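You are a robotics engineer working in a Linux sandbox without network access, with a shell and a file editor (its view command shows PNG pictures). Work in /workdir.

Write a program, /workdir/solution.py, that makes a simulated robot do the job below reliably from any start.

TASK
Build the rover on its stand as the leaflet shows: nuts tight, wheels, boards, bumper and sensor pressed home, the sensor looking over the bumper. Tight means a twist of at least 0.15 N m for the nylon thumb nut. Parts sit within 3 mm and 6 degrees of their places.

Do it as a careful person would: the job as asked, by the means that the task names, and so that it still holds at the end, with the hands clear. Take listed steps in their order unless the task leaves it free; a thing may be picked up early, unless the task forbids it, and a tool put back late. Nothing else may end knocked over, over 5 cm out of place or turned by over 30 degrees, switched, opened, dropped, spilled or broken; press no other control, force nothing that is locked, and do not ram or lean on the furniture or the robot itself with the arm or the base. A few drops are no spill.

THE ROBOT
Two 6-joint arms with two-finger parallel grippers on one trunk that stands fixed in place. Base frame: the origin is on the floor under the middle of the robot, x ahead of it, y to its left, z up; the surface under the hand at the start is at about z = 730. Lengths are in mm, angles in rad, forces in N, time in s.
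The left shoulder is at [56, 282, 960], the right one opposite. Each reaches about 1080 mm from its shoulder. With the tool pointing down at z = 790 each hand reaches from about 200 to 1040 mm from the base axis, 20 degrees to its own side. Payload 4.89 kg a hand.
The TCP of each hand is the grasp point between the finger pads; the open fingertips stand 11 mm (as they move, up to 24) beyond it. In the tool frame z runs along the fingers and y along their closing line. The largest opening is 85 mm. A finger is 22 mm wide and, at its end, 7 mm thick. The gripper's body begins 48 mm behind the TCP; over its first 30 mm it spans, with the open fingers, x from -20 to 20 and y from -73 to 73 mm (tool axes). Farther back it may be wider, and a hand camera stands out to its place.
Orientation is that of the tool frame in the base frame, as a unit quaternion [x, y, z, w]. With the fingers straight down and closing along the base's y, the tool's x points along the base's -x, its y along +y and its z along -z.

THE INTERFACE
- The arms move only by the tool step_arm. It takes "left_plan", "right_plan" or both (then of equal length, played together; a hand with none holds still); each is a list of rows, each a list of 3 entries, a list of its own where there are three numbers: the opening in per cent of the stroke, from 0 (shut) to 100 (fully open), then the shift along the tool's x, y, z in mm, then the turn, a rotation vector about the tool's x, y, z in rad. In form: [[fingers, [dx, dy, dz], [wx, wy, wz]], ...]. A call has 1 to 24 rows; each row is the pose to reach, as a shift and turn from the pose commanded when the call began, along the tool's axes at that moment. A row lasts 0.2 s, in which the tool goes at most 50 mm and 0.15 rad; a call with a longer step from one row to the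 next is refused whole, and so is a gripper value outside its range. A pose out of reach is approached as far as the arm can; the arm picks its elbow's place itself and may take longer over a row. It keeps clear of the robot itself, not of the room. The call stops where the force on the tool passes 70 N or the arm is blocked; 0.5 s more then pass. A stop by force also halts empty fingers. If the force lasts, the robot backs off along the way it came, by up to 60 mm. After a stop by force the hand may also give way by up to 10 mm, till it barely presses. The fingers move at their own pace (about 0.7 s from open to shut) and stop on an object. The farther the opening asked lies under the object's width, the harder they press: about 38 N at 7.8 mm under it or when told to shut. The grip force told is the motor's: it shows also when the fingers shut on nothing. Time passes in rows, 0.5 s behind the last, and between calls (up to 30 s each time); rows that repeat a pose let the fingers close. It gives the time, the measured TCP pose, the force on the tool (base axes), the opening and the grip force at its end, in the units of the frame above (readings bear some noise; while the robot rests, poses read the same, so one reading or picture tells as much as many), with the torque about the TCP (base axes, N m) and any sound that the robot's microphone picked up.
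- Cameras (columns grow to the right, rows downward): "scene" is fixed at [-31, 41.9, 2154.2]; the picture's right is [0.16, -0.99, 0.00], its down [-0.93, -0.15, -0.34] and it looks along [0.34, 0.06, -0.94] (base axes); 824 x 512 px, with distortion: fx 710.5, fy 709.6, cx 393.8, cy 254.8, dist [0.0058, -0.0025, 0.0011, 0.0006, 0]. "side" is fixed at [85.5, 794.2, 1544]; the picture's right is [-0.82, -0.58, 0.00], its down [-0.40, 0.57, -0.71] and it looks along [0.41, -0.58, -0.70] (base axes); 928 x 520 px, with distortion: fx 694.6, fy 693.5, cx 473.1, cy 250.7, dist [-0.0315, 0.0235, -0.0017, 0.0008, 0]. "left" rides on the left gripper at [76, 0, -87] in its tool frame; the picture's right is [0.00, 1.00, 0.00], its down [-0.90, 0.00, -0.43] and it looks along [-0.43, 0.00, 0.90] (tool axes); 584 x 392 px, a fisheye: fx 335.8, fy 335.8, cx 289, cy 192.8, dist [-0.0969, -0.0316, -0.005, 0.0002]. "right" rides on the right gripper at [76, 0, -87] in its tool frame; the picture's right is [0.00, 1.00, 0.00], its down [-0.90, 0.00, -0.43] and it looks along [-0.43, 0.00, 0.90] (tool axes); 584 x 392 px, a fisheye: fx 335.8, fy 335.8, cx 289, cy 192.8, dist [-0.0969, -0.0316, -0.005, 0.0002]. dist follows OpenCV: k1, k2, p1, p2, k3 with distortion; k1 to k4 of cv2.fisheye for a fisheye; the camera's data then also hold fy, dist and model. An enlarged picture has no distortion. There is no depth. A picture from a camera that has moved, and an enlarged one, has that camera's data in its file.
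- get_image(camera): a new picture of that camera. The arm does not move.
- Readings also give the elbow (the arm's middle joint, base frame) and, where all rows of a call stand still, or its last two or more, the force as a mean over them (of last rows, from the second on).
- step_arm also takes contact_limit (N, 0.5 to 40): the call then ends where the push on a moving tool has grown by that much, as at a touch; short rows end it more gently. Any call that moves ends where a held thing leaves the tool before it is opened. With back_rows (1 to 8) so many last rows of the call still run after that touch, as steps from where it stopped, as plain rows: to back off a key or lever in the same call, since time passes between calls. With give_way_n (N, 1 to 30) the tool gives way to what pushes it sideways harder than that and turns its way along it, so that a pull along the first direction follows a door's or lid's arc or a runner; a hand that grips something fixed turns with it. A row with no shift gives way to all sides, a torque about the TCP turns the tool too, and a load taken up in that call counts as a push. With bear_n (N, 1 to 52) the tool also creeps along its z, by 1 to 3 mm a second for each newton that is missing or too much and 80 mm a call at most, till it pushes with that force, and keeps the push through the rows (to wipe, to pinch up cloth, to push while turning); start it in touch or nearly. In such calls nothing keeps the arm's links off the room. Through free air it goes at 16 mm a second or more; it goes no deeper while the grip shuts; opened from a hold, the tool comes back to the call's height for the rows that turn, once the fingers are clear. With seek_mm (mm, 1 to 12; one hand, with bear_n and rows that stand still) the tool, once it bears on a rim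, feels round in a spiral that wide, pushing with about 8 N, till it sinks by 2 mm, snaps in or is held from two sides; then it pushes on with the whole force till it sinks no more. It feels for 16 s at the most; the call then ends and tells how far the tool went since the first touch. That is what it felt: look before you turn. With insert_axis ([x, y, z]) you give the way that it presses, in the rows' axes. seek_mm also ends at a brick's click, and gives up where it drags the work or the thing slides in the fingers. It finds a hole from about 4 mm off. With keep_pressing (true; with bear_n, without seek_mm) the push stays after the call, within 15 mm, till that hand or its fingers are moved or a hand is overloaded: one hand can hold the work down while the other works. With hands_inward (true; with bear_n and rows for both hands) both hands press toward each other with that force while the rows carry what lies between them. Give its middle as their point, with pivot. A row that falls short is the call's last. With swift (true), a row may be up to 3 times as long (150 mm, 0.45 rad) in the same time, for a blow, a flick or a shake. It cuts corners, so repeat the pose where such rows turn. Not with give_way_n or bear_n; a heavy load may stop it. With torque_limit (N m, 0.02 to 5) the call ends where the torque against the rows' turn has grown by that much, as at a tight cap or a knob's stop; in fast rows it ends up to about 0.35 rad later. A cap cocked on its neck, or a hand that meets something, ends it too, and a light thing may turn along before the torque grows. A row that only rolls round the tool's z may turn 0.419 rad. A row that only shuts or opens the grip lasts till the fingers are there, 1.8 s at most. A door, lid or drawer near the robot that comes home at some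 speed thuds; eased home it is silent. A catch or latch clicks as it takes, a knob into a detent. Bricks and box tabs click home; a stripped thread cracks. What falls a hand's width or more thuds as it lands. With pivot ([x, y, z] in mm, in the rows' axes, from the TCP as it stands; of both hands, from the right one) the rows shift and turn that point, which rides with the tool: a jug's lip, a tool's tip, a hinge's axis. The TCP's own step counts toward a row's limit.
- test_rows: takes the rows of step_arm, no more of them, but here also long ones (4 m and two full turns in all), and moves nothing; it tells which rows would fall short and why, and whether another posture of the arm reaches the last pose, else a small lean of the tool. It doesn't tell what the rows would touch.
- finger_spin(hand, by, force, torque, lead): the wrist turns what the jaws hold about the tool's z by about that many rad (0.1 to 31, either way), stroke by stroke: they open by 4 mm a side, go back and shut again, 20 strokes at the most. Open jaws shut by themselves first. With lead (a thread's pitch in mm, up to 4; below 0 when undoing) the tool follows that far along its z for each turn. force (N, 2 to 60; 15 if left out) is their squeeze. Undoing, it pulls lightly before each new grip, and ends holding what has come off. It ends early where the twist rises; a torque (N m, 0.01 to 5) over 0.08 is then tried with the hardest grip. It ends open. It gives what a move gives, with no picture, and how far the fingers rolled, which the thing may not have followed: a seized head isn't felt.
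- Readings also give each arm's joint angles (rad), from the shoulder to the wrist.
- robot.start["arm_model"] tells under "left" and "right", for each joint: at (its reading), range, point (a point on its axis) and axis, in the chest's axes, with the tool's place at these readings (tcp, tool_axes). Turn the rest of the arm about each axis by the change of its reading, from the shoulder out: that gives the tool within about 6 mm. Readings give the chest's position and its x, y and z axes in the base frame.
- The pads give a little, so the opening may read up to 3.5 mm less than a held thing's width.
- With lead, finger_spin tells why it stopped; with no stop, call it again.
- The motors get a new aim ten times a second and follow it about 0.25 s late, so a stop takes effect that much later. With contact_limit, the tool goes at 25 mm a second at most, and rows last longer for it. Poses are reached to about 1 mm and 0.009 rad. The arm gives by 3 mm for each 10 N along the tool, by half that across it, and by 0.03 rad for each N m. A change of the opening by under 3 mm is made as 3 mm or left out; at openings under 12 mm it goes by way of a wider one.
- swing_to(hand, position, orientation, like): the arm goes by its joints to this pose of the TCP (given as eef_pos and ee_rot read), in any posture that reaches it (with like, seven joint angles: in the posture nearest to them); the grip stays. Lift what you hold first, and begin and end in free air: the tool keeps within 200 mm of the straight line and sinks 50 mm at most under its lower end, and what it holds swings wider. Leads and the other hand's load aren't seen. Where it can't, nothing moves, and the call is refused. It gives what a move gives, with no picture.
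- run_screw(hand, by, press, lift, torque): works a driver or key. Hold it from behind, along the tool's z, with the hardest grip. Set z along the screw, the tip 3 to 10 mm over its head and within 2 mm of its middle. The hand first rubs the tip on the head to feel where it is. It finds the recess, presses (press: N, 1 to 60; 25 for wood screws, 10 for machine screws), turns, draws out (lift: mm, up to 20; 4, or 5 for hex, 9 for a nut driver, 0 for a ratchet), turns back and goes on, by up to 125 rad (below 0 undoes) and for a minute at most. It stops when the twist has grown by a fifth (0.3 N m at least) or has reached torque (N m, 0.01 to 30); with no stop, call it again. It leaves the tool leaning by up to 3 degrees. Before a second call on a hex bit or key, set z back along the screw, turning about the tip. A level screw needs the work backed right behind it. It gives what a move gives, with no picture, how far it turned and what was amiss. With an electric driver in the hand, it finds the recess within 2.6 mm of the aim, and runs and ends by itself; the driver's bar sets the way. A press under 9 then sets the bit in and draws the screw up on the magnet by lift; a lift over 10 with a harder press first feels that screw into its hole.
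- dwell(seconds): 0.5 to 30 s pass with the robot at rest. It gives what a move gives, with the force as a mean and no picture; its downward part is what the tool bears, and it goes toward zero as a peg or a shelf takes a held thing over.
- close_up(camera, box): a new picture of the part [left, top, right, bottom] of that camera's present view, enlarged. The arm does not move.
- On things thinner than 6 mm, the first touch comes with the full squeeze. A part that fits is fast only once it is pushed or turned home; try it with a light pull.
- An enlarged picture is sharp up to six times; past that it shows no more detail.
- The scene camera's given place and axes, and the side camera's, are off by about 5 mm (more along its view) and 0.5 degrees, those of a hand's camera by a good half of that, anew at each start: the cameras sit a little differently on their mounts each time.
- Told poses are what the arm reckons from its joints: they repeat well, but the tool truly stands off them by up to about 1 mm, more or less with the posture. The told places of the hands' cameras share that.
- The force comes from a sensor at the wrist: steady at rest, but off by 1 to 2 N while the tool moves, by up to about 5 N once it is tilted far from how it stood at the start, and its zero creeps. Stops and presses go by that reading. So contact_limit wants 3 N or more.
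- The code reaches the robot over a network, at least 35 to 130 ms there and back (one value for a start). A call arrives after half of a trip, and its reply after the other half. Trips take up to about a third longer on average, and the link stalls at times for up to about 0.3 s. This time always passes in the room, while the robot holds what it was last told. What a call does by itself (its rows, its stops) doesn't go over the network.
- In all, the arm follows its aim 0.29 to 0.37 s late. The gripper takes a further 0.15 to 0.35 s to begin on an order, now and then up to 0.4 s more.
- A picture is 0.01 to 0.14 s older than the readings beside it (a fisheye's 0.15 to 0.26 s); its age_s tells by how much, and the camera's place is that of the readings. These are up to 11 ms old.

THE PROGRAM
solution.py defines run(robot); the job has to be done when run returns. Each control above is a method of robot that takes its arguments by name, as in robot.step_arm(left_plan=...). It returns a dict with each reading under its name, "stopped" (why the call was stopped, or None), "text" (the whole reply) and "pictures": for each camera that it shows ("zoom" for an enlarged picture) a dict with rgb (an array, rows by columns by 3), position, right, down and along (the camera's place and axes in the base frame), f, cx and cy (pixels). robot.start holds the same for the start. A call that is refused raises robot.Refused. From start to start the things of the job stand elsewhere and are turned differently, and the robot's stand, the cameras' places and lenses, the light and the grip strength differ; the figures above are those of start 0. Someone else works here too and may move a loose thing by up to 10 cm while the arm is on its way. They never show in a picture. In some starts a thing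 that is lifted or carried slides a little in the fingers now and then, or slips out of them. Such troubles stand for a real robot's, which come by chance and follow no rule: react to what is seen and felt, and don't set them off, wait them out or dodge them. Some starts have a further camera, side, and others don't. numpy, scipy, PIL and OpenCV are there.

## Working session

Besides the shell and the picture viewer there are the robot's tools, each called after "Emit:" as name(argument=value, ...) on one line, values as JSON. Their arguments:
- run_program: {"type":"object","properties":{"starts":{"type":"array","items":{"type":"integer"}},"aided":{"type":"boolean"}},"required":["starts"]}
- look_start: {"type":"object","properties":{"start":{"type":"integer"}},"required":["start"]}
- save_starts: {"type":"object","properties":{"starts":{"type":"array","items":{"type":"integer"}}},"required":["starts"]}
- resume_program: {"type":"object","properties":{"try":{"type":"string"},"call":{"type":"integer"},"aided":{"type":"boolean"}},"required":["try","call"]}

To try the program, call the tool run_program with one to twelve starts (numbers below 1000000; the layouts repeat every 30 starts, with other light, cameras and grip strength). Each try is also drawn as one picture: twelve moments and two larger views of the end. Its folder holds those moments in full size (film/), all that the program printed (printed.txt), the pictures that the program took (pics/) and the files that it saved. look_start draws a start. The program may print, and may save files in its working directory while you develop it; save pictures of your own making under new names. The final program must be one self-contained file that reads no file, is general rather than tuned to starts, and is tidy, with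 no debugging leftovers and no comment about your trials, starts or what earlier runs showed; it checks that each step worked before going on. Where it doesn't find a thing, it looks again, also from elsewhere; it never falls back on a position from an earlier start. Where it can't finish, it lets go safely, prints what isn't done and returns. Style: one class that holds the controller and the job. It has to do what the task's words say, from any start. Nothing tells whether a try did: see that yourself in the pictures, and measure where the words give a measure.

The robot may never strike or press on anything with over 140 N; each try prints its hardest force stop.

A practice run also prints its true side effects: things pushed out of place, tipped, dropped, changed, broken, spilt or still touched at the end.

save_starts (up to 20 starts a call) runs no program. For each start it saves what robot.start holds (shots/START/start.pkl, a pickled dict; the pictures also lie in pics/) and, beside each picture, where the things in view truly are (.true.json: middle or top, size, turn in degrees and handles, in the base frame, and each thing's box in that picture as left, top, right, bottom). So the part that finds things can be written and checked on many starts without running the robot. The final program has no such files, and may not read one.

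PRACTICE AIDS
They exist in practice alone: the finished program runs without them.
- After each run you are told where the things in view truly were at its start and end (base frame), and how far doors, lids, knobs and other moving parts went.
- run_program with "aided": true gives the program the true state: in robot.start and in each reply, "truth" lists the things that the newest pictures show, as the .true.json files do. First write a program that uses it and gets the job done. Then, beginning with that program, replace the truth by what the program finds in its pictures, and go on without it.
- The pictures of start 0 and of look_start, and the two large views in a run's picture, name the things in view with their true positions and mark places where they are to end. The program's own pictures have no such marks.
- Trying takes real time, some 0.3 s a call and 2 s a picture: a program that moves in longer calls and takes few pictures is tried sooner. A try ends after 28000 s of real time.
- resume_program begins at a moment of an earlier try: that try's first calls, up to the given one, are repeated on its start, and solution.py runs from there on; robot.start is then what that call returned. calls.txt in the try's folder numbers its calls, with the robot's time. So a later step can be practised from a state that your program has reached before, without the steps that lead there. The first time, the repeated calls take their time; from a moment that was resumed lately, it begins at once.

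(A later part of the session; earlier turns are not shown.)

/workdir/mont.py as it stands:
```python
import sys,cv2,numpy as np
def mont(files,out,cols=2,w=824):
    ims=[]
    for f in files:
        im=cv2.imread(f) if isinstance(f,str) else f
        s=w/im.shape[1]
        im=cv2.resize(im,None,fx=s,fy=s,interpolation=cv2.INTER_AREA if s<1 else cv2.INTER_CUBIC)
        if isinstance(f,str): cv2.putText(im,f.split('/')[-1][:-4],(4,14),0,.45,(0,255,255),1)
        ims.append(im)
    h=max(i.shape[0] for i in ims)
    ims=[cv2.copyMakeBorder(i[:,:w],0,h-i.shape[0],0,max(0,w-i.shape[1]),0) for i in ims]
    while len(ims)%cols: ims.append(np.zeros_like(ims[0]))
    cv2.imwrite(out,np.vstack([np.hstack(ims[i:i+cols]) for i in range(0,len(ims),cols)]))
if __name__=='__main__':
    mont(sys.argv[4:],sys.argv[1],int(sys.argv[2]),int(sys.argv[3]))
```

```bash
cd /workdir && cat src/h_look.py src/i_scan.py
```

```text
    # ------------------------------------------------------------ looking

    def look(self, hand, point, half):
        """An enlarged picture from the hand's camera, `half` mm to each side of a point."""
        tool = self.tool(hand)
        local = place(inverse(tool @ hand.eye @ hand.mount), point)
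        left, right = (lens_pixel(hand.lens, (local + EX * side * half) / local[2]) for side in (-1, 1))
        rows, columns = hand.lens["rgb"].shape[:2]
        row = int(np.clip((left[1] + right[1]) / 2, 8, rows - 8))
        box = [int(np.clip(left[0], 0, columns - 40)), row - 8, int(np.clip(right[0], 40, columns)), row + 8]
        picture = self.ask("close_up", camera=hand.side, box=box)["pictures"]["zoom"]
        view = Record(rgb=picture["rgb"], f=picture["f"], centre=np.array([picture["cx"], picture["cy"]]), tool=tool,
                      pose=tool @ hand.eye @ inverse(tool) @ shifted(camera_pose(picture), hand.offset),
                      smooth=cv2.GaussianBlur(picture["rgb"], (0, 0), 0.8).astype(np.float32),
                      own=[(gripper(round(self.opening(h))), self.tool(h)) for h in self.hands.values()],
                      gain=hand.gain)
        view.shades = shade_of(view)
        return view

    def go_to_see(self, hand, point, toward, distance, yaws=range(0, 360, 30)):
        """Bring the camera to look at a point from this direction, or from as near to it as there is room."""
        clear_of_fingers = turn(EY, -12) @ EZ
        home = unit((SHOULDER * [1, SIDES[hand.side], 1] - point) * [1, 1, 0])
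        for farther, upright, homeward in ((0, 0, 0), (50, 0, 0), (0, 1, 0), (80, 1, 0), (200, 4, 0),
                                           (50, 2, 1), (50, 2, 2), (100, 2, -1)):
            way = unit(unit(toward) + upright * EZ + homeward * home)
            axes = [aligning(axes @ clear_of_fingers, -way) @ axes for axes in (turn(EZ, a) @ DOWN for a in yaws)]
            tools = np.array([frame(point + (distance + farther) * way - a @ hand.mount[:3, 3], a) for a in axes])
            costs = strain(hand.side, self.relief(), tools, np.full(len(tools), STROKE))[0]
            costs += [apart(tool, hand.aim)[1] / 200 + apart(tool, frame(axes=DOWN))[1] / 200 for tool in tools]
            for i in np.argsort(costs)[:min(4, np.isfinite(costs).sum())]:
                if self.lift_needed(hand, tools[i:i + 1]) < -10:
                    hand.fingers = hand.fingers if hand.load else 100.0
                    self.travel(hand, tools[i])
                    return self.settle(hand)
        raise Trouble(f"the {hand.side} camera can't be brought over {np.round(point)}")

    def find_mat(self, hand, y):
        """A first guess at the chassis's pose, from the green mat seen from high up; None if it doesn't show whole."""
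        self.move(hand, frame((600, y, TABLE + LOOK_HEIGHT + 20), DOWN))
        self.settle(hand)
        view = self.look(hand, place(self.tool(hand) @ hand.mount, (0, -120, 400)), 430)
        mask = cv2.morphologyEx(mat_pixels(view).astype(np.uint8), cv2.MORPH_OPEN, np.ones((5, 5)))
        _, labels, stats, _ = cv2.connectedComponentsWithStats(mask)
        areas = stats[1:, cv2.CC_STAT_AREA]
        pixels = np.argwhere(np.isin(labels, 1 + np.flatnonzero(areas > 0.2 * areas.max(initial=0))))[:, ::-1]
        if len(pixels) < 1000:
            return None
        points = on_level(view, pixels, TABLE + MAT_THICKNESS)[:, :2]
        _, size, degrees = cv2.minAreaRect(points.astype(np.float32))
        axes = turn(EZ, (degrees + 90 * (size[0] > size[1]) + 90) % 180 + 90)
        low, high = np.percentile(points @ axes[:2, :2], (1, 99), axis=0)
        trace("mat", np.round(low), np.round(high - low), degrees)  #dev
        if np.any(np.abs((high - low) / 0.98 - (MAT_HIGH - MAT_LOW)) > 45):
            return None
        return frame(axes @ np.r_[(low + high) / 2 - MAT_MIDDLE, TABLE + MAT_THICKNESS + STAND_HEIGHT], axes)

    def adjust_camera(self, hand, views, pose, reaches, spread=FREE, height=None):
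        """Correct the camera's mounting, and the views, so that all show the chassis at one pose; gives that pose."""
        sightings = [fit(CHASSIS.body, pose, [view], reaches, spread=spread) for view in views]
        shares = np.array([edge_share(CHASSIS.body, seen, [view]) for seen, view in zip(sightings, views)])
        if shares.max() < 0.4:
            raise Trouble("the chassis doesn't show where the mat has it")
        eye, pose = hand_eye([view.tool for view in views], sightings, (shares / shares.max()) ** 4, height)
        trace("cal", shares, show(np.eye(4), eye), pose[:3, 3], np.array([apart(pose, v.tool @ eye @ inverse(v.tool) @ s)[0] for v, s in zip(views, sightings)]))  #dev
        hand.eye = eye @ hand.eye
        for view in views:
            view.pose = view.tool @ eye @ inverse(view.tool) @ view.pose
        return pose

    def calibrate(self, hand):
        """Learn how the hand's camera sits, from views of the chassis and a touch on it; gives the chassis's pose."""
        side, body, views = SIDES[hand.side], CHASSIS.body, []
        for (x, y), distance, yaw in (((-0.2, 0.1), 340, 0), ((-0.1, -0.45), 270, 60), ((-0.3, 0.3), 260, 130),
                                      ((-0.55, 0), 270, 0), ((0, 0.6), 270, -60), ((0.25, 0.1), 280, -130)):
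            self.go_to_see(hand, self.bench[:3, 3], (x, side * y, 1), distance, side * (yaw + np.array([0, -20, 20])))
            views.append(self.look(hand, self.bench[:3, 3], 145))
        mat = np.vstack([view.smooth[mat_pixels(view)][::9] for view in views])
        hand.gain = (PAINTS["mat"][:3] / np.median(mat, 0)).astype(np.float32)
        starts = [fit(body, self.bench @ frame((x, y, 0)), views[:1], (5, 3, 2, 1), spread=LEVEL)
                  for x, y in itertools.product(range(-18, 19, 6), repeat=2)]
        pose = max(starts, key=lambda start: edge_share(body, start, views[:1]))
        for reaches in ((5, 4, 3, 2, 1.5, 1), (4, 3, 2, 1.5, 1), (2, 1.5, 1, 0.7)):
            pose = self.adjust_camera(hand, views, pose, reaches, LEVEL)
        pose = self.adjust_camera(hand, views, pose, (1.5, 1, 0.7, 0.5))

        tips = frame(pose[:3, 3] + EZ * fingertip(0), pose[:3, :3] @ turn(EZ, 180) @ DOWN)
        hand.fingers = 0.0
        self.travel(hand, shifted(tips, 50 * EZ))
        self.move(hand, shifted(tips, 5 * EZ))
        if not self.glide(hand, shifted(tips, -6 * EZ), 1.5, contact_limit=4):
            raise Trouble("the fingers didn't meet the chassis")
        self.settle(hand)
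        height = self.tool(hand)[2, 3] - fingertip(0) + TOUCH_DENT
        self.move(hand, shifted(tips, 50 * EZ))
        return self.adjust_camera(hand, views, pose, (0.7, 0.5), height=height)

    def sweep(self, hand, shift=(0, 0), toward=(-0.2, 0, 1)):
        """Pictures that cover the half of the mat on this hand's side, and the table around it."""
        views = []
        for y in (75, 230, 380):
            middle = place(self.bench, (MAT_MIDDLE[0] + shift[0], -SIDES[hand.side] * (y + shift[1]), -STAND_HEIGHT))
            self.go_to_see(hand, middle, toward, 440, [0])
            views += [self.look(hand, middle + x * EX, 170) for x in (-100, 100)]
        return views

    def locate(self):
        """Find the mat, and by it the chassis."""
        left, right = self.hands["left"], self.hands["right"]
        for hand in (left, right):
            self.move(hand, shifted(hand.aim, EZ * (TABLE + LOOK_HEIGHT - hand.aim[2, 3])))
        self.park(right)
        for y in (20, -60, 100):
            self.bench = self.find_mat(left, y + 20 * (self.troubles % 4))
            if self.bench is not None:
                self.chassis = thing_at(CHASSIS, self.bench)
                self.chassis.fitted, self.things = True, [self.chassis]
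                return
        raise Trouble("the mat wasn't found")

    def survey(self):
        """Find the chassis, calibrate both cameras on it, and find the loose parts."""
        left, right = self.hands["left"], self.hands["right"]
        self.locate()
        self.bench = self.chassis.pose = self.calibrate(left)
        views = self.sweep(left)
        disagreement = self.bench[:3, 3] - self.calibrate(right)[:3, 3]
        right.offset, right.aim = right.offset + disagreement, shifted(right.aim, disagreement)
        self.scan(views + self.sweep(right))
        self.steps = leaflet_steps(self.chassis)

    def take_stock(self):
        """Look again, from elsewhere, if any part is missing, so that no hand runs into one unseen."""
        for hand in reversed(self.hands.values()):
            if any(self.missing(part) for part in LOOSE):
                self.scan(self.sweep(hand, (30, 30), (-0.45, 0.2 * SIDES[hand.side], 1)))
        trace("stock", [(p.name, self.missing(p)) for p in LOOSE if self.missing(p)], [(t.part.name[:3], round(float(t.match), 2)) for t in self.things if t.match < 0.6])  #dev

    def landmark(self):
        """The largest part of the rover that shows from above."""
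        return [thing for thing in self.things if thing.fitted and thing.part in (CHASSIS, DECK)][-1]

    def sight_rover(self, views, host=None, more=()):
        """Find the rover anew from close by, and on it the part that is to take the next one."""
        def best_from(starts, spread=ON_STAND):
            poses = [fit(body, start, views, (4, 2.5, 1.5, 1, 0.7, 0.5), others, spread) for start in starts]
            return max(((edge_share(body, pose, views, others), pose) for pose in poses), key=lambda pair: pair[0])

        mark = self.landmark()
        body, others = mark.part.body, self.bodies(but=mark) + list(more)
        share, pose = best_from([mark.pose])
        if share < 0.75 or np.any(apart(mark.pose, pose) > np.array([1.5, 1])):
            steps = [np.eye(4)] + [step for s in (1, -1) for step in
                                   (frame(5 * s * EX), frame(5 * s * EY), frame(axes=turn(EZ, 3 * s)))]
            share, pose = best_from([pose @ step for step in steps])
            tilted = best_from([pose], ROUGHLY)
            if tilted[0] > share + 0.07:
                share, pose = tilted
        trace("rover", share, show(mark.pose, pose))  #dev
        self.rover_in_doubt = share < 0.8 * SEEN
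        if self.rover_in_doubt:
            raise Trouble("the rover isn't where it was")
        self.shift_rover(pose)
        if host is not None and host is not mark:
            others = self.bodies(but=host) + list(more)
            pose = fit(host.part.body, host.pose, views, (1, 0.7, 0.5, 0.4), others, ON_ROVER)
            trace("host", edge_share(host.part.body, pose, views, others), show(host.pose, pose))  #dev
            host.pose = pose

    def sight_stand(self, views):
        """The pose of the stand by itself, and how well the pictures bear it out."""
        level = frame((*self.chassis.pose[:2, 3], self.bench[2, 3]), levelled(CHASSIS, self.chassis.pose)[0][:3, :3])
        others = [(BARE_CHASSIS, self.chassis.pose)] + self.bodies(but=self.chassis)
        poses = [fit(STAND, level @ frame((x, y, 0)), views, (4, 2.5, 1.5, 1, 0.7, 0.5), others, RESTING)
                 for x, y in ((0, 0), (6, 0), (-6, 0), (0, 6), (0, -6))]
        return max(((pose, edge_share(STAND, pose, views, others)) for pose in poses), key=lambda pair: pair[1])

    def shift_rover(self, pose):
        """Note that the landmark stands at this pose, and all that is fitted with it."""
        change = pose @ inverse(self.landmark().pose)
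        for thing in self.things:
            if thing.fitted:
                thing.pose = change @ thing.pose

    def find_rover(self, hand):
        """Seek the rover from high up, in case it has been pushed."""
        mark = self.landmark()
        part, middle = mark.part, middle_of(mark)
        self.go_to_see(hand, middle, (-0.2, 0, 1), 400)
        view = self.look(hand, middle, 240)
        attitudes = np.array([turn(EZ, yaw) @ mark.pose[:3, :3] for yaw in range(-32, 33, 4)])
        poses = [mark.pose] + [pose for x, y in itertools.product(range(-90, 91, 45), repeat=2) for pose in
                               search(part, view, np.r_[middle[:2] + (x, y), lowest(part, mark.pose)], attitudes, 1)]
        poses = [fit(part.body, pose, [view], (5, 4, 3, 2, 1.5, 1), spread=RESTING) for pose in poses]
        self.shift_rover(max(poses, key=lambda pose: edge_share(part.body, pose, [view], within=1)))
        self.go_to_see(hand, middle_of(mark), (-0.2, 0, 1), 280)
        self.sight_rover([self.look(hand, middle_of(mark), 135)])
    # ------------------------------------------------------------ keeping track of the loose parts

    def ground(self, points):
        """The height of the mat or the table under these points."""
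        local = place(inverse(self.bench), points)[..., :2]
        on_mat = np.all((local > MAT_LOW) & (local < MAT_HIGH), -1)
        return self.bench[2, 3] - STAND_HEIGHT - MAT_THICKNESS * ~on_mat

    def sunk(self, thing):
        """How deep a thing's pose reaches into the mat or the table."""
        corners = place(thing.pose, thing.part.body.hull)
        return np.max(self.ground(corners) - corners[:, 2])

    def bodies(self, but=None):
        """All that is known to stand on the table, as solids with their poses."""
        return [(LEAFLET, self.bench)] + [(t.part.body, t.pose) for t in self.things if t is not but]

    def relief(self, but=None):
        """Maps of the heights of all that stands on the table, widened by various margins."""
        bodies = self.bodies(but)
        key = b"".join(pose.tobytes() for _, pose in bodies)
        if key not in self.maps:
            heights = np.full(MAP_SIZE, self.bench[2, 3] - STAND_HEIGHT - MAT_THICKNESS, np.float32)
            for body, pose in bodies + [(MAT, self.bench)]:
                raise_map(heights, body, pose)
            self.maps = dict(list(self.maps.items())[-1:])
            self.maps[key] = {by: widened(heights, by) for by in (0, 1, 2, 4, 8, 60)}
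        return self.maps[key]

    def slopes_at(self, part, spot):
        """The directions in which a part at this spot may lean down from an edge of the mat."""
        local = place(inverse(self.bench), spot)
        return [sign * self.bench[:3, axis] for axis in (0, 1) for sign, edge in ((-1, MAT_LOW), (1, MAT_HIGH))
                if -9 < sign * (local[axis] - edge[axis]) < part.body.radius + 9]

    def attitudes(self, part, spot, any_way):
        """The ways a part may lie at a spot."""
        yaws = [turn(EZ, a) for a in np.arange(0, 360, 7.5)]
        slopes = self.slopes_at(part, spot)
        if part.round:
            ups = list(sphere(200)) if slopes or any_way else [yaw[:, 0] for yaw in yaws]
            return np.array([aligning(EZ, up) for up in [EZ, -EZ] + ups])
        if any_way:
            return np.array([yaw @ aligning(up, EZ) for up in sphere(70) for yaw in yaws[::2]])
        return np.array([yaw @ rest for rest in part.rests for yaw in yaws]
                        + [turn(np.cross(EZ, slope), lean) @ yaw
                           for slope in slopes for lean in (14, 28, 42, 56) for yaw in yaws])

    def refit(self, thing, views, reaches=(2.5, 1.5, 1, 0.7)):
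        """Fit a loose thing to the pictures, resting flat if it seems to; gives how well it matches."""
        part, others = thing.part, self.bodies(but=thing)
        pose = fit(part.body, thing.pose, views, reaches, others, LYING)
        options = [(match(part, pose, views, others), pose)]
        flat, lean = levelled(part, pose)
        if lean < 25 and lowest(part, flat) < self.bench[2, 3] - STAND_HEIGHT + 9:
            middle = place(flat, part.body.middle)
            sight = middle - views[0].pose[:3, 3]
            flat = shifted(flat, sight / sight[2] * (self.ground(middle) - lowest(part, flat)))
            flat = fit(part.body, flat, views, (1.5, 1, 0.7), others, RESTING)
            likelier = 0.03 if self.slopes_at(part, middle) else 0.1
            options.append((match(part, flat, views, others) * (1 + likelier + 0.03 * (flat[2, 2] > 0.9)), flat))
        thing.match, thing.pose = max(options, key=lambda option: option[0])
        return thing.match

    def behind(self, view, pixel):
        """The point of the rover, or else of the mat or the table, that lies behind a pixel."""
        eye, mat = view.pose[:3, 3], self.bench[2, 3] - STAND_HEIGHT
        spot = on_level(view, pixel, self.ground(on_level(view, pixel, mat + 10)))
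        reaches = [cast(thing.part.body, place(inverse(thing.pose), eye), place(inverse(thing.pose), [spot]))[0][0]
                   for thing in self.things if thing.fitted]
        return eye + min(1, *reaches) * (spot - eye)

    def bar(self, part):
        """How well a part has to match to count as seen; less once it has long been sought in vain."""
        return SEEN * (0.72 if part.name in self.faint else 1)

    def sightings(self, part, view, any_way):
        """All parts of a kind that one picture shows where nothing is known to be; if `any_way`, on the rover too."""
        rows, columns = np.indices(view.shades.shape)
        mat, margin = self.bench[2, 3] - STAND_HEIGHT, 350 if any_way else 130
        local = place(inverse(self.bench), on_level(view, np.dstack([columns, rows])[::4, ::4], mat))[..., :2]
        near = np.all((local > MAT_LOW - margin) & (local < MAT_HIGH + [TABLE_RIM, margin]), -1)
        rover, loose = ([(t.part.body, t.pose) for t in self.things if t.fitted == fitted] for fitted in (True, False))
        allowed = cv2.resize(near.astype(np.uint8), view.shades.shape[::-1]) > 0
        allowed &= ~covered(view, [(LEAFLET, self.bench)] + loose + view.own)
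        allowed &= ~covered(view, rover, part.body.prisms[0][0] if any_way else None)
        found = []
        for pixel in seeds(part, view, allowed, view.f / (view.pose[2, 3] - mat)):
            spot = self.behind(view, pixel)
            levels = spot[2] + np.array([0, -12, 12] if spot[2] > mat + 1 else [0])
            tries = [thing_at(part, pose) for level in levels for pose in
                     search(part, view, on_level(view, pixel, level), self.attitudes(part, spot, any_way))]
            tries = [t for t in tries if in_view(view, place(t.pose, part.body.hull), 0).mean() > 0.85]
            if tries:
                best = max(tries, key=lambda thing: self.refit(thing, [view]))
                doubts = sum(sought is part and np.linalg.norm(point - middle_of(best)) < 15
                             for sought, point in self.false_leads)
                printed = plane_gaps(LEAFLET, place(inverse(self.bench), [middle_of(best)])).min() < 4
                if best.match > self.bar(part) + 0.1 * doubts and not printed:
                    found.append(best)
        return found

    def missing(self, part):
        held = sum(hand.load is not None and hand.load.part is part for hand in self.hands.values())
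        return part.count - held - sum(thing.part is part for thing in self.things)

    def scan(self, views):
        """Search the pictures for the parts whose places are not known."""
        for part in LOOSE:
            if self.missing(part):
                found = [thing for view in views for thing in self.sightings(part, view, part.name in self.tumbled)]
                for thing in sorted(found, key=lambda thing: -thing.match):
                    if self.missing(part) and not any(overlap(thing, other) for other in self.things):
                        self.things.append(thing)
                        if self.steps: trace("found", part.name, thing.match, middle_of(thing), "up", thing.pose[2, :3])  #dev

    def forget(self, thing):
        self.things = [other for other in self.things if other is not thing]

    def dismiss(self, thing):
        """Note that what looked like a part here is something else, or is gone."""
        self.forget(thing)
        self.lost.append((thing.part, middle_of(thing)))
        self.false_leads.append(self.lost[-1])

    def knows(self, thing):
        return any(other is thing for other in self.things)

    def review(self, views):
        """Check the loose things that these pictures should show, and seek those that aren't where they were."""
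        for thing in [thing for thing in self.things if not thing.fitted]:
            points, others = place(thing.pose, thing.part.body.hull), self.bodies(but=thing)
            showing = [view for view in views if in_view(view, points).all()
                       and hidden(view, points, others + view.own).mean() < 0.3]
            if showing:
                check = thing_at(thing.part, thing.pose)
                self.forget(thing)
                if (self.refit(check, showing[:1]) > 0.8 * self.bar(thing.part)
                        or thing.match > 0.55 and edge_share(thing.part.body, check.pose, showing[:1], others) > 0.65):
                    if apart(check.pose, thing.pose)[0] > 3:
                        thing.pose, thing.views = check.pose, []
                    self.things.append(thing)
                else:
                    trace("gone", thing.part.name, check.match)  #dev
                    if thing.views:
                        self.lost.append((thing.part, middle_of(thing)))
                    else:
                        self.dismiss(thing)
        self.scan(views)

    def nearer_hand(self, point):
        return self.hands["left" if point[1] > self.bench[1, 3] else "right"]

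    def inspect(self, thing, hand):
        """Look closely at a loose thing and at what lies around it; from two sides unless its pose is plain."""
        part, middle = thing.part, middle_of(thing)
        if thing.misses > 2:
            self.dismiss(thing)
            raise Trouble(f"what looks like the {part.name} can't be taken, and has to be found afresh")
        self.go_to_see(hand, middle, (-0.25, 0, 1), 290)
        view = self.look(hand, middle, 150)
        self.review([view])
        if not self.knows(thing):
            raise Trouble(f"the {part.name} has been moved")
        thing.views, middle = [], middle_of(thing)
        if (part in (NUT, SERVO, DRIVER) or part.name in self.tumbled or self.slopes_at(part, middle)
                or levelled(part, thing.pose)[1] > 2 or self.refit(thing, [view]) < 0.6):
            across = thing.pose[:3, 1] if part is SERVO and abs(thing.pose[2, 1]) < 0.7 else EY
            for side in (1, -1):
                self.go_to_see(hand, middle, EZ - 0.1 * EX + 0.45 * side * unit(across * [1, 1, 0]), 210)
                thing.views.append(self.look(hand, middle, part.body.radius + 22))
            self.reconsider(thing)

    def reconsider(self, thing):
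        """Fit a thing to its close views afresh, in each attitude that one of them suggests."""
        def evidence(guess):
            length = edge_lengths(part.body, guess.pose, views, self.bodies())[1]
            return (guess.match - 0.3 - 0.03 * max(0, self.sunk(guess) - 2)) * length

        part, views, middle = thing.part, thing.views, middle_of(thing)
        self.forget(thing)
        level = lowest(part, thing.pose) if lowest(part, thing.pose) > self.ground(middle) + 8 else self.ground(middle)
        attitudes = self.attitudes(part, middle, part.name in self.tumbled)
        pivot = frame(part.body.middle)
        poses = [thing.pose] + [thing.pose @ pivot @ frame(axes=turn(axis, 180)) @ inverse(pivot) for axis in (EX, EZ)]
        for view in views:
            poses += search(part, view, on_level(view, project(view, middle), level), attitudes, 3)
        tries = [thing_at(part, pose) for pose in poses]
        likeliest = max(self.refit(guess, views, (4, 3, 2, 1.5, 1, 0.7, 0.5)) for guess in tries)
        best = max(tries, key=evidence)
        trace("reconsider", part.name, np.array([t.match for t in tries]), np.round([evidence(t) for t in tries]), show(thing.pose, best.pose), "tilt", angle(best.pose[:3, 2], EZ))  #dev
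        if likeliest < self.bar(part) and edge_share(part.body, best.pose, views, self.bodies()) < 0.65:
            self.dismiss(thing)
            raise Trouble(f"what looked like the {part.name} is something else")
        thing.pose, thing.match = shifted(best.pose, EZ * np.clip(self.sunk(best), 0, 1.5)), best.match
        self.things.append(thing)

    def track_down(self):
        """Look for a part that has gone astray: around where it was last, from several sides, then on that side."""
        part, point = self.lost.pop()
        hand, self.last_trace = self.nearer_hand(point), point
        point = np.r_[point[:2], self.ground(point) + 10]
        for x, y, distance in ((-0.2, 0, 330), (-0.1, 0.5, 330), (-0.1, -0.5, 330), (-0.5, 0, 400)):
            if self.missing(part):
                self.go_to_see(hand, point, (x, y, 1), distance)
                self.review([self.look(hand, point, 0.48 * distance)])
        if self.missing(part):
            self.review(self.sweep(hand))

    def seek(self, part):
        """The loose parts of a kind; while none is known, go over the table again, each time from elsewhere."""
        for shift, toward in (((0, -40), (-0.2, 0, 1)), ((40, 60), (-0.4, 0.3, 1)), ((-20, -90), (0, -0.3, 1)),
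                              ((20, 170), (-0.3, 0, 1))):
            for hand in sorted(self.hands.values(), key=lambda hand: -hand.aim[0, 3]):
                if not self.loose(part):
                    self.review(self.sweep(hand, shift, toward))
            if not self.loose(part):
                (self.faint if part.name in self.tumbled else self.tumbled).add(part.name)
        return self.loose(part)

    def loose(self, part):
        return [thing for thing in self.things if thing.part is part and not thing.fitted]
```

```bash
cd /workdir && python3 sv.py 032_start56 724,727,730r,736r,872r,875n,881n,884n 4 400
```

```text
(no output)
```

View /workdir/v/a.png

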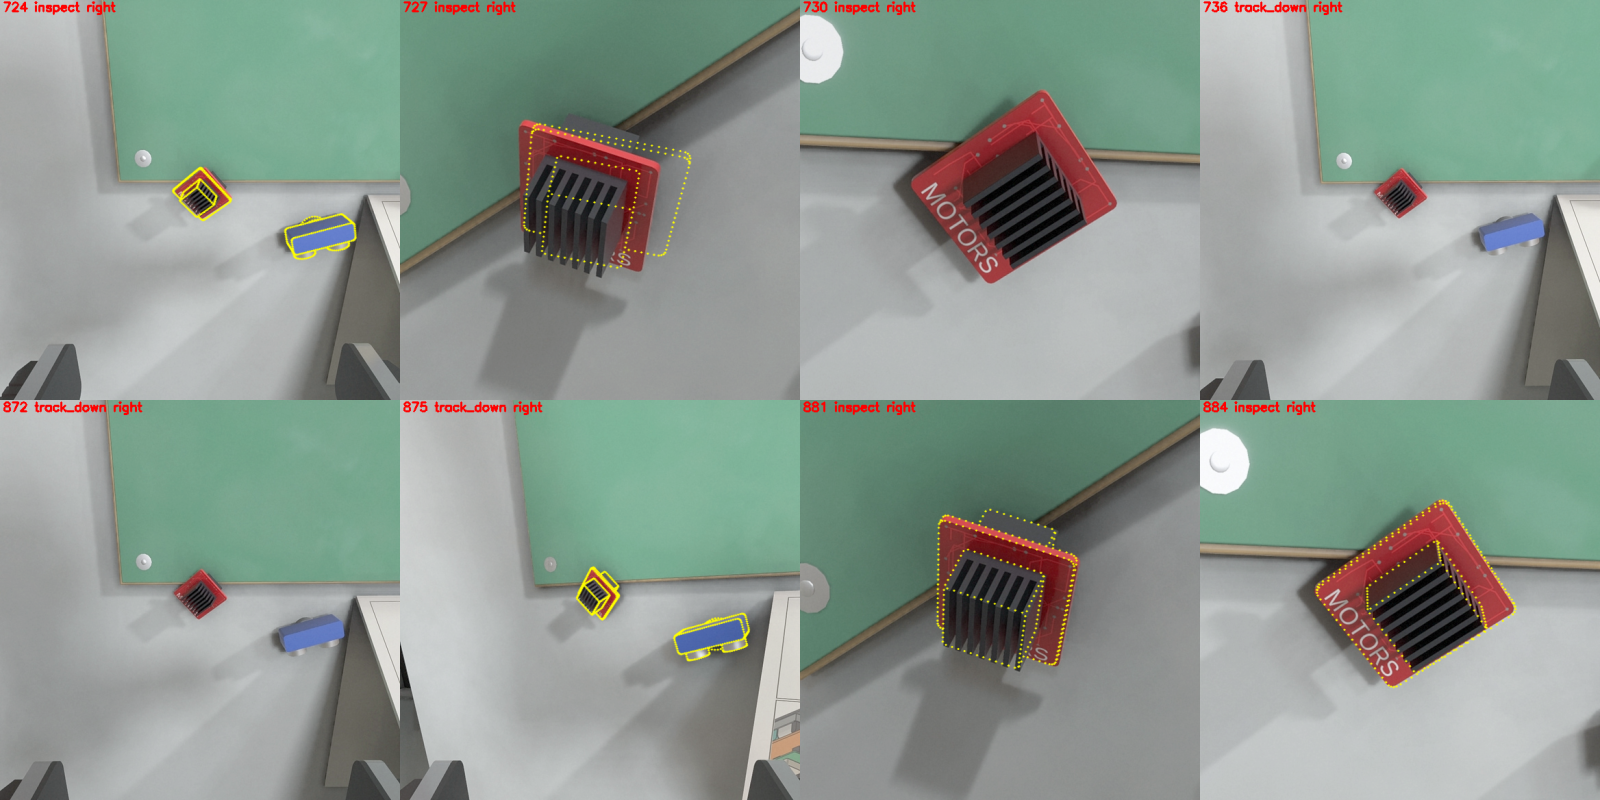

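```bash
cd /workdir && cat src/d_find.py | sed -n 1,250p
```

```text
# ---------------------------------------------------------------- finding parts in pictures

# Each paint's colour in light that shows the mat as listed, and how much glare it may take on.
PAINTS = {"mat": (66, 104, 82, 0), "grey": (120, 121, 122, 20), "white": (185, 183, 178, 20),
          "steel": (140, 138, 136, 90), "slate": (48, 49, 53, 30), "black": (24, 24, 25, 45), "hole": (50, 52, 44, 45),
          "beige": (146, 137, 122, 60), "wood": (140, 108, 74, 30), "orange": (175, 85, 36, 45),
          "yellow": (172, 145, 30, 60), "red": (135, 20, 25, 60), "purple": (62, 36, 80, 60),
          "blue": (42, 100, 178, 70), "navy": (27, 52, 132, 70), "teal": (30, 112, 115, 60),
          "green": (22, 85, 46, 60), "moss": (22, 52, 40, 70), "ivory": (185, 183, 178, 20)}
PAINT_INDEX = {name: i for i, name in enumerate(list(PAINTS) + ["any"])}
SHADES, BRIGHTEST = 40, 300.0


def paint_table():
    """For every colour that a pixel can have, how well it goes with each paint (0 to 1)."""
    def features(rgb):
        logs = np.log(rgb + 5)
        return np.stack([logs[..., 0] - logs[..., 1], logs[..., 2] - logs[..., 1], logs.mean(-1)], -1)

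    levels = ((np.arange(SHADES) + 0.5) / SHADES) ** 2 * BRIGHTEST
    colours = np.stack(np.meshgrid(levels, levels, levels, indexing="ij"), -1).reshape(-1, 3)
    pixels = features(colours).astype(np.float32)
    hue = 0.04 + 1.5 / (colours.mean(1, keepdims=True) + 5)
    spread = np.c_[hue, hue, np.full_like(hue, 0.2)].astype(np.float32)
    odds = np.zeros((len(colours), len(PAINT_INDEX)), np.float32)
    for i, (*rgb, gloss) in enumerate(PAINTS.values()):
        glares = np.linspace(0, 1, 7) ** 2 * gloss
        for light, glare in itertools.product((0.3, 0.45, 0.65, 0.9, 1.2, 1.5), glares):
            miss = np.sum(((pixels - features(light * np.array(rgb) + glare).astype(np.float32)) / spread) ** 2, 1)
            odds[:, i] += (1 + miss / 5) ** -4
    odds[:, -1] = best = odds.max(1)
    return odds / (odds + 0.15 * best[:, None] + 1e-3)


def shade_of(view):
    """The picture as indices into the paint table. A channel that is burnt out counts as the pixel's brightest."""
    light = view.smooth * view.gain
    light = np.where(view.smooth > 250, light.max(2, keepdims=True), light)
    steps = np.minimum(np.sqrt(light / BRIGHTEST) * SHADES, SHADES - 1).astype(np.int32)
    return (steps[..., 0] * SHADES + steps[..., 1]) * SHADES + steps[..., 2]


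def mat_pixels(view):
    red, green, blue = np.moveaxis(view.smooth + 3, 2, 0)
    return (green > 1.25 * red) & (green > 1.1 * blue)


def ray(view, pixels):
    directions = np.concatenate([(pixels - view.centre) / view.f, np.ones_like(pixels[..., :1])], -1)
    return directions @ view.pose[:3, :3].T


def on_level(view, pixels, z):
    """Where the pixels' rays reach this height."""
    directions = ray(view, np.asarray(pixels, float))
    reach = (z - view.pose[2, 3]) / np.minimum(directions[..., 2], -0.05)
    return view.pose[:3, 3] + directions * reach[..., None]


def reduced(view, centre, half, grain):
    """A square of the picture, `half` mm to each side of a point, at about `grain` mm a pixel."""
    middle = project(view, centre)
    shrink = view.f / place(inverse(view.pose), centre)[2] * grain
    size = int(2 * half / grain)
    corner = middle - shrink * size / 2
    source = cv2.GaussianBlur(view.smooth, (0, 0), 0.45 * shrink) if shrink > 1.5 else view.smooth
    smooth = cv2.warpAffine(source, np.array([[shrink, 0, corner[0]], [0, shrink, corner[1]]]), (size, size),
                            flags=cv2.INTER_LINEAR | cv2.WARP_INVERSE_MAP, borderMode=cv2.BORDER_REPLICATE)
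    return Record(pose=view.pose, f=view.f / shrink, centre=(view.centre - corner) / shrink, smooth=smooth,
                  gain=view.gain)


def slopes(view):
    """The picture's structure tensor (xx, xy, yy), from relative changes of brightness and tint."""
    logs = np.log(view.smooth + 20)
    logs = 1.5 * logs - 0.9 * logs.mean(2, keepdims=True)
    dx, dy = cv2.Sobel(logs, -1, 1, 0) / 4, cv2.Sobel(logs, -1, 0, 1) / 4
    return np.sum(dx * dx, 2), np.sum(dx * dy, 2), np.sum(dy * dy, 2)


def edge_planes(view):
    """For eight directions, how clear an edge runs that way at or next to each pixel."""
    xx, xy, yy = slopes(view)
    strength = np.hypot(xx - yy, 2 * xy)
    way = np.arctan2(2 * xy, xx - yy)
    clear = strength / (strength + 0.1 ** 2)
    planes = np.dstack([clear * np.maximum(0, -np.cos(way - k * np.pi / 4)) ** 2 for k in range(8)])
    return 0.6 * cv2.dilate(planes, np.ones((3, 3))) + 0.4 * cv2.dilate(planes, np.ones((5, 5)))


def aspect(part, direction):
    """Sample points on the edges and faces that a kind of part shows toward a direction of its own frame."""
    key = tuple(np.round(4 * direction).astype(int))
    if key not in part.aspects:
        body, toward = part.body, unit(key)
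        eye = body.middle + 400 * toward
        index = facing_edges(body, eye, np.arange(len(body.points)))
        length = np.cumsum(boldness(body, eye, index))
        index = index[np.searchsorted(length, (np.arange(80) + 0.5) / 80 * length[-1])]
        grid = np.linspace(-body.radius, body.radius, 40)
        aims = body.middle + np.array(list(itertools.product(grid, grid, [0]))) @ aligning(EZ, toward).T
        reach, owner = cast(body, eye, aims)
        hit = np.flatnonzero(np.isfinite(reach))
        hit = hit[np.linspace(0, len(hit) - 1, 80).astype(int)]
        faces, colours = eye + (aims[hit] - eye) * reach[hit, None], body.colours[owner[hit]]
        keyed = colours == body.colours[0]
        part.aspects[key] = (body.points[index], body.tangents[index], faces,
                             np.array([PAINT_INDEX[c] for c in colours]), faces[keyed if keyed.any() else ...].mean(0))
    return part.aspects[key]


def search(part, view, spot, attitudes, keep=4):
    """The likeliest poses of a part whose main colour shows around a spot on the ground."""
    grain = max(0.7, part.body.radius / 42)
    small = reduced(view, spot, 1.7 * part.body.radius + 20, grain)
    planes, shades = edge_planes(small), shade_of(small)
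    eye = view.pose[:3, 3]
    toward = unit(eye - spot)
    edges, tangents, faces, paints, anchors = map(np.array, zip(*[aspect(part, toward @ axes) for axes in attitudes]))
    hull = part.body.hull @ attitudes[:, 2].T
    anchors = np.einsum("hij,hj->hi", attitudes, anchors)
    origins = spot + toward * ((anchors[:, 2] - hull.min(0)) / toward[2])[:, None] - anchors

    def pixels(points):
        return project(small, points @ attitudes.transpose(0, 2, 1) + origins[:, None])

    size, steps = len(shades), np.arange(-12, 13, 3)
    shifts = np.array(list(itertools.product(steps, steps)))
    at_edges = pixels(edges)
    along = pixels(edges + tangents) - at_edges
    way = np.round(np.arctan2(along[..., 1], along[..., 0]) * 8 / np.pi).astype(int) % 8
    at_edges, at_faces = (np.clip(np.round(p), 12, size - 13).astype(np.int32) @ [1, size]
                          for p in (at_edges, pixels(faces)))
    scores = np.array([planes.reshape(-1, 8)[at_edges + shift, way].mean(1)
                       * PAINT_FIT[shades.ravel()[at_faces + shift], paints].mean(1) for shift in shifts @ [1, size]])
    best, poses = scores.max(0), []
    while len(poses) < keep and best.max() > max(0.15, 0.75 * scores.max()):
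        h = best.argmax()
        shift = shifts[scores[:, h].argmax()]
        anchor = origins[h] + anchors[h]
        poses.append(frame(on_level(small, project(small, anchor) + shift, anchor[2]) - anchors[h], attitudes[h]))
        likeness = np.max([np.sum(attitudes * (attitudes[h] @ same[:3, :3]), (1, 2)) for same in part.turns], 0)
        best[likeness > 1 + 2 * np.cos(np.radians(22))] = 0
    return poses


def paint_share(part, pose, views, others=()):
    """How well the pictures' colours go with the part's faces (0 to 1)."""
    fits = []
    for view in views:
        toward = unit(place(inverse(pose), view.pose[:3, 3]) - part.body.middle)
        _, _, faces, paints, _ = aspect(part, toward)
        points = place(pose, faces)
        shown = in_view(view, points) & ~hidden(view, points, list(others) + view.own)
        columns, rows = np.round(project(view, points[shown])).astype(int).T
        fits.extend(PAINT_FIT[view.shades[rows, columns], paints[shown]])
    return np.mean(fits) if len(fits) > 10 else 0.0


def match(part, pose, views, others=()):
    """How well the pictures bear out a part at this pose (0 to 1)."""
    return edge_share(part.body, pose, views, others) * paint_share(part, pose, views, others)


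def covered(view, bodies, paint=None):
    """A mask of the pixels that the bodies, given with their poses, take up; or only their prisms of one paint."""
    mask = np.zeros(view.shades.shape, np.uint8)
    for body, pose in bodies:
        for colour, rings in body.prisms:
            corners = place(pose, rings.reshape(-1, 3))
            if paint in (None, colour) and place(inverse(view.pose), corners)[:, 2].min() > 10:
                cv2.fillConvexPoly(mask, cv2.convexHull(np.round(project(view, corners)).astype(np.int32)), 1)
    return cv2.dilate(mask, np.ones((9, 9))) > 0


def seeds(part, view, allowed, per_mm):
    """Pixels around which a part may show: patches of its colour or, for the faint ones, of corners."""
    colour, rings = part.body.prisms[0]
    size = np.linalg.norm(rings - rings.mean((0, 1)), axis=2).max() * per_mm / 2
    fitting = PAINT_FIT[view.shades, PAINT_INDEX[colour]]

    def halved(image):
        return cv2.resize(image.astype(np.float32), None, fx=0.5, fy=0.5, interpolation=cv2.INTER_AREA)

    def gathered(image):
        return cv2.GaussianBlur(image, (0, 0), 0.55 * size)

    if part in (NUT, SERVO, RECEIVER):
        xx, xy, yy = slopes(view)
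        weight = allowed * (xx + yy > 0.05 ** 2) / (np.sqrt(xx + yy) + 0.1) ** 2
        xx, xy, yy = (gathered(halved(weight * term)) for term in (xx, xy, yy))
        patch, response = None, 5 * (xx + yy - np.hypot(xx - yy, 2 * xy)) * gathered(halved(fitting))
    else:
        patch = halved(binary_fill_holes(allowed & (fitting > 0.75)))
        response = gathered(patch)
    found = []
    while len(found) < part.count + 3 and response.max() > 0.08:
        peak = np.array(cv2.minMaxLoc(response)[3], float)
        cv2.circle(response, np.int32(peak), int(1.7 * size), 0, -1)
        if patch is not None:
            pixels = np.argwhere(patch > 0.5)[:, ::-1]
            for _ in range(5):
                near = np.linalg.norm(pixels - peak, axis=1) < 1.2 * size
                peak = pixels[near].mean(0) if near.any() else peak
        if all(np.linalg.norm(2 * peak - other) > size for other in found):
            found.append(2 * peak + 0.5)
    return found


def sphere(count):
    """Directions spread evenly all round."""
    z = 1 - (2 * np.arange(count) + 1) / count
    a = np.arange(count) * np.pi * (3 - np.sqrt(5))
    return np.c_[np.sqrt(1 - z * z) * np.cos(a), np.sqrt(1 - z * z) * np.sin(a), z]


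def levelled(part, pose):
    """The pose turned about the part's middle into its nearest way of resting, and by how many degrees."""
    up = pose[2, :3]
    ups = [rest[2] for rest in part.rests]
    if part.round:
        ups = [EZ, -EZ, unit([up[0] + 1e-9, up[1], 0])]
    lying = pose[:3, :3] @ max(ups, key=lambda u: u @ up)
    pivot = frame(place(pose, part.body.middle))
    return pivot @ frame(axes=aligning(lying, EZ)) @ inverse(pivot) @ pose, angle(lying, EZ)


def lowest(part, pose):
    return place(pose, part.body.hull)[:, 2].min()


def overlap(a, b):
    """Whether two things would take up the same room."""
    if np.linalg.norm(middle_of(a) - middle_of(b)) > a.part.body.radius + b.part.body.radius:
        return False
    for one, other in ((a, b), (b, a)):
        body = one.part.body
        inner = np.vstack([body.middle, (body.hull[::3] + body.middle) / 2])
        if np.mean(plane_gaps(other.part.body, place(inverse(other.pose) @ one.pose, inner)).min(1) < 0) > 0.15:
            return True
    return not (a.fitted or b.fitted) and np.linalg.norm(middle_of(a) - middle_of(b)) < 12


def middle_of(thing):
    return place(thing.pose, thing.part.body.middle)


PAINT_FIT = paint_table()
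```

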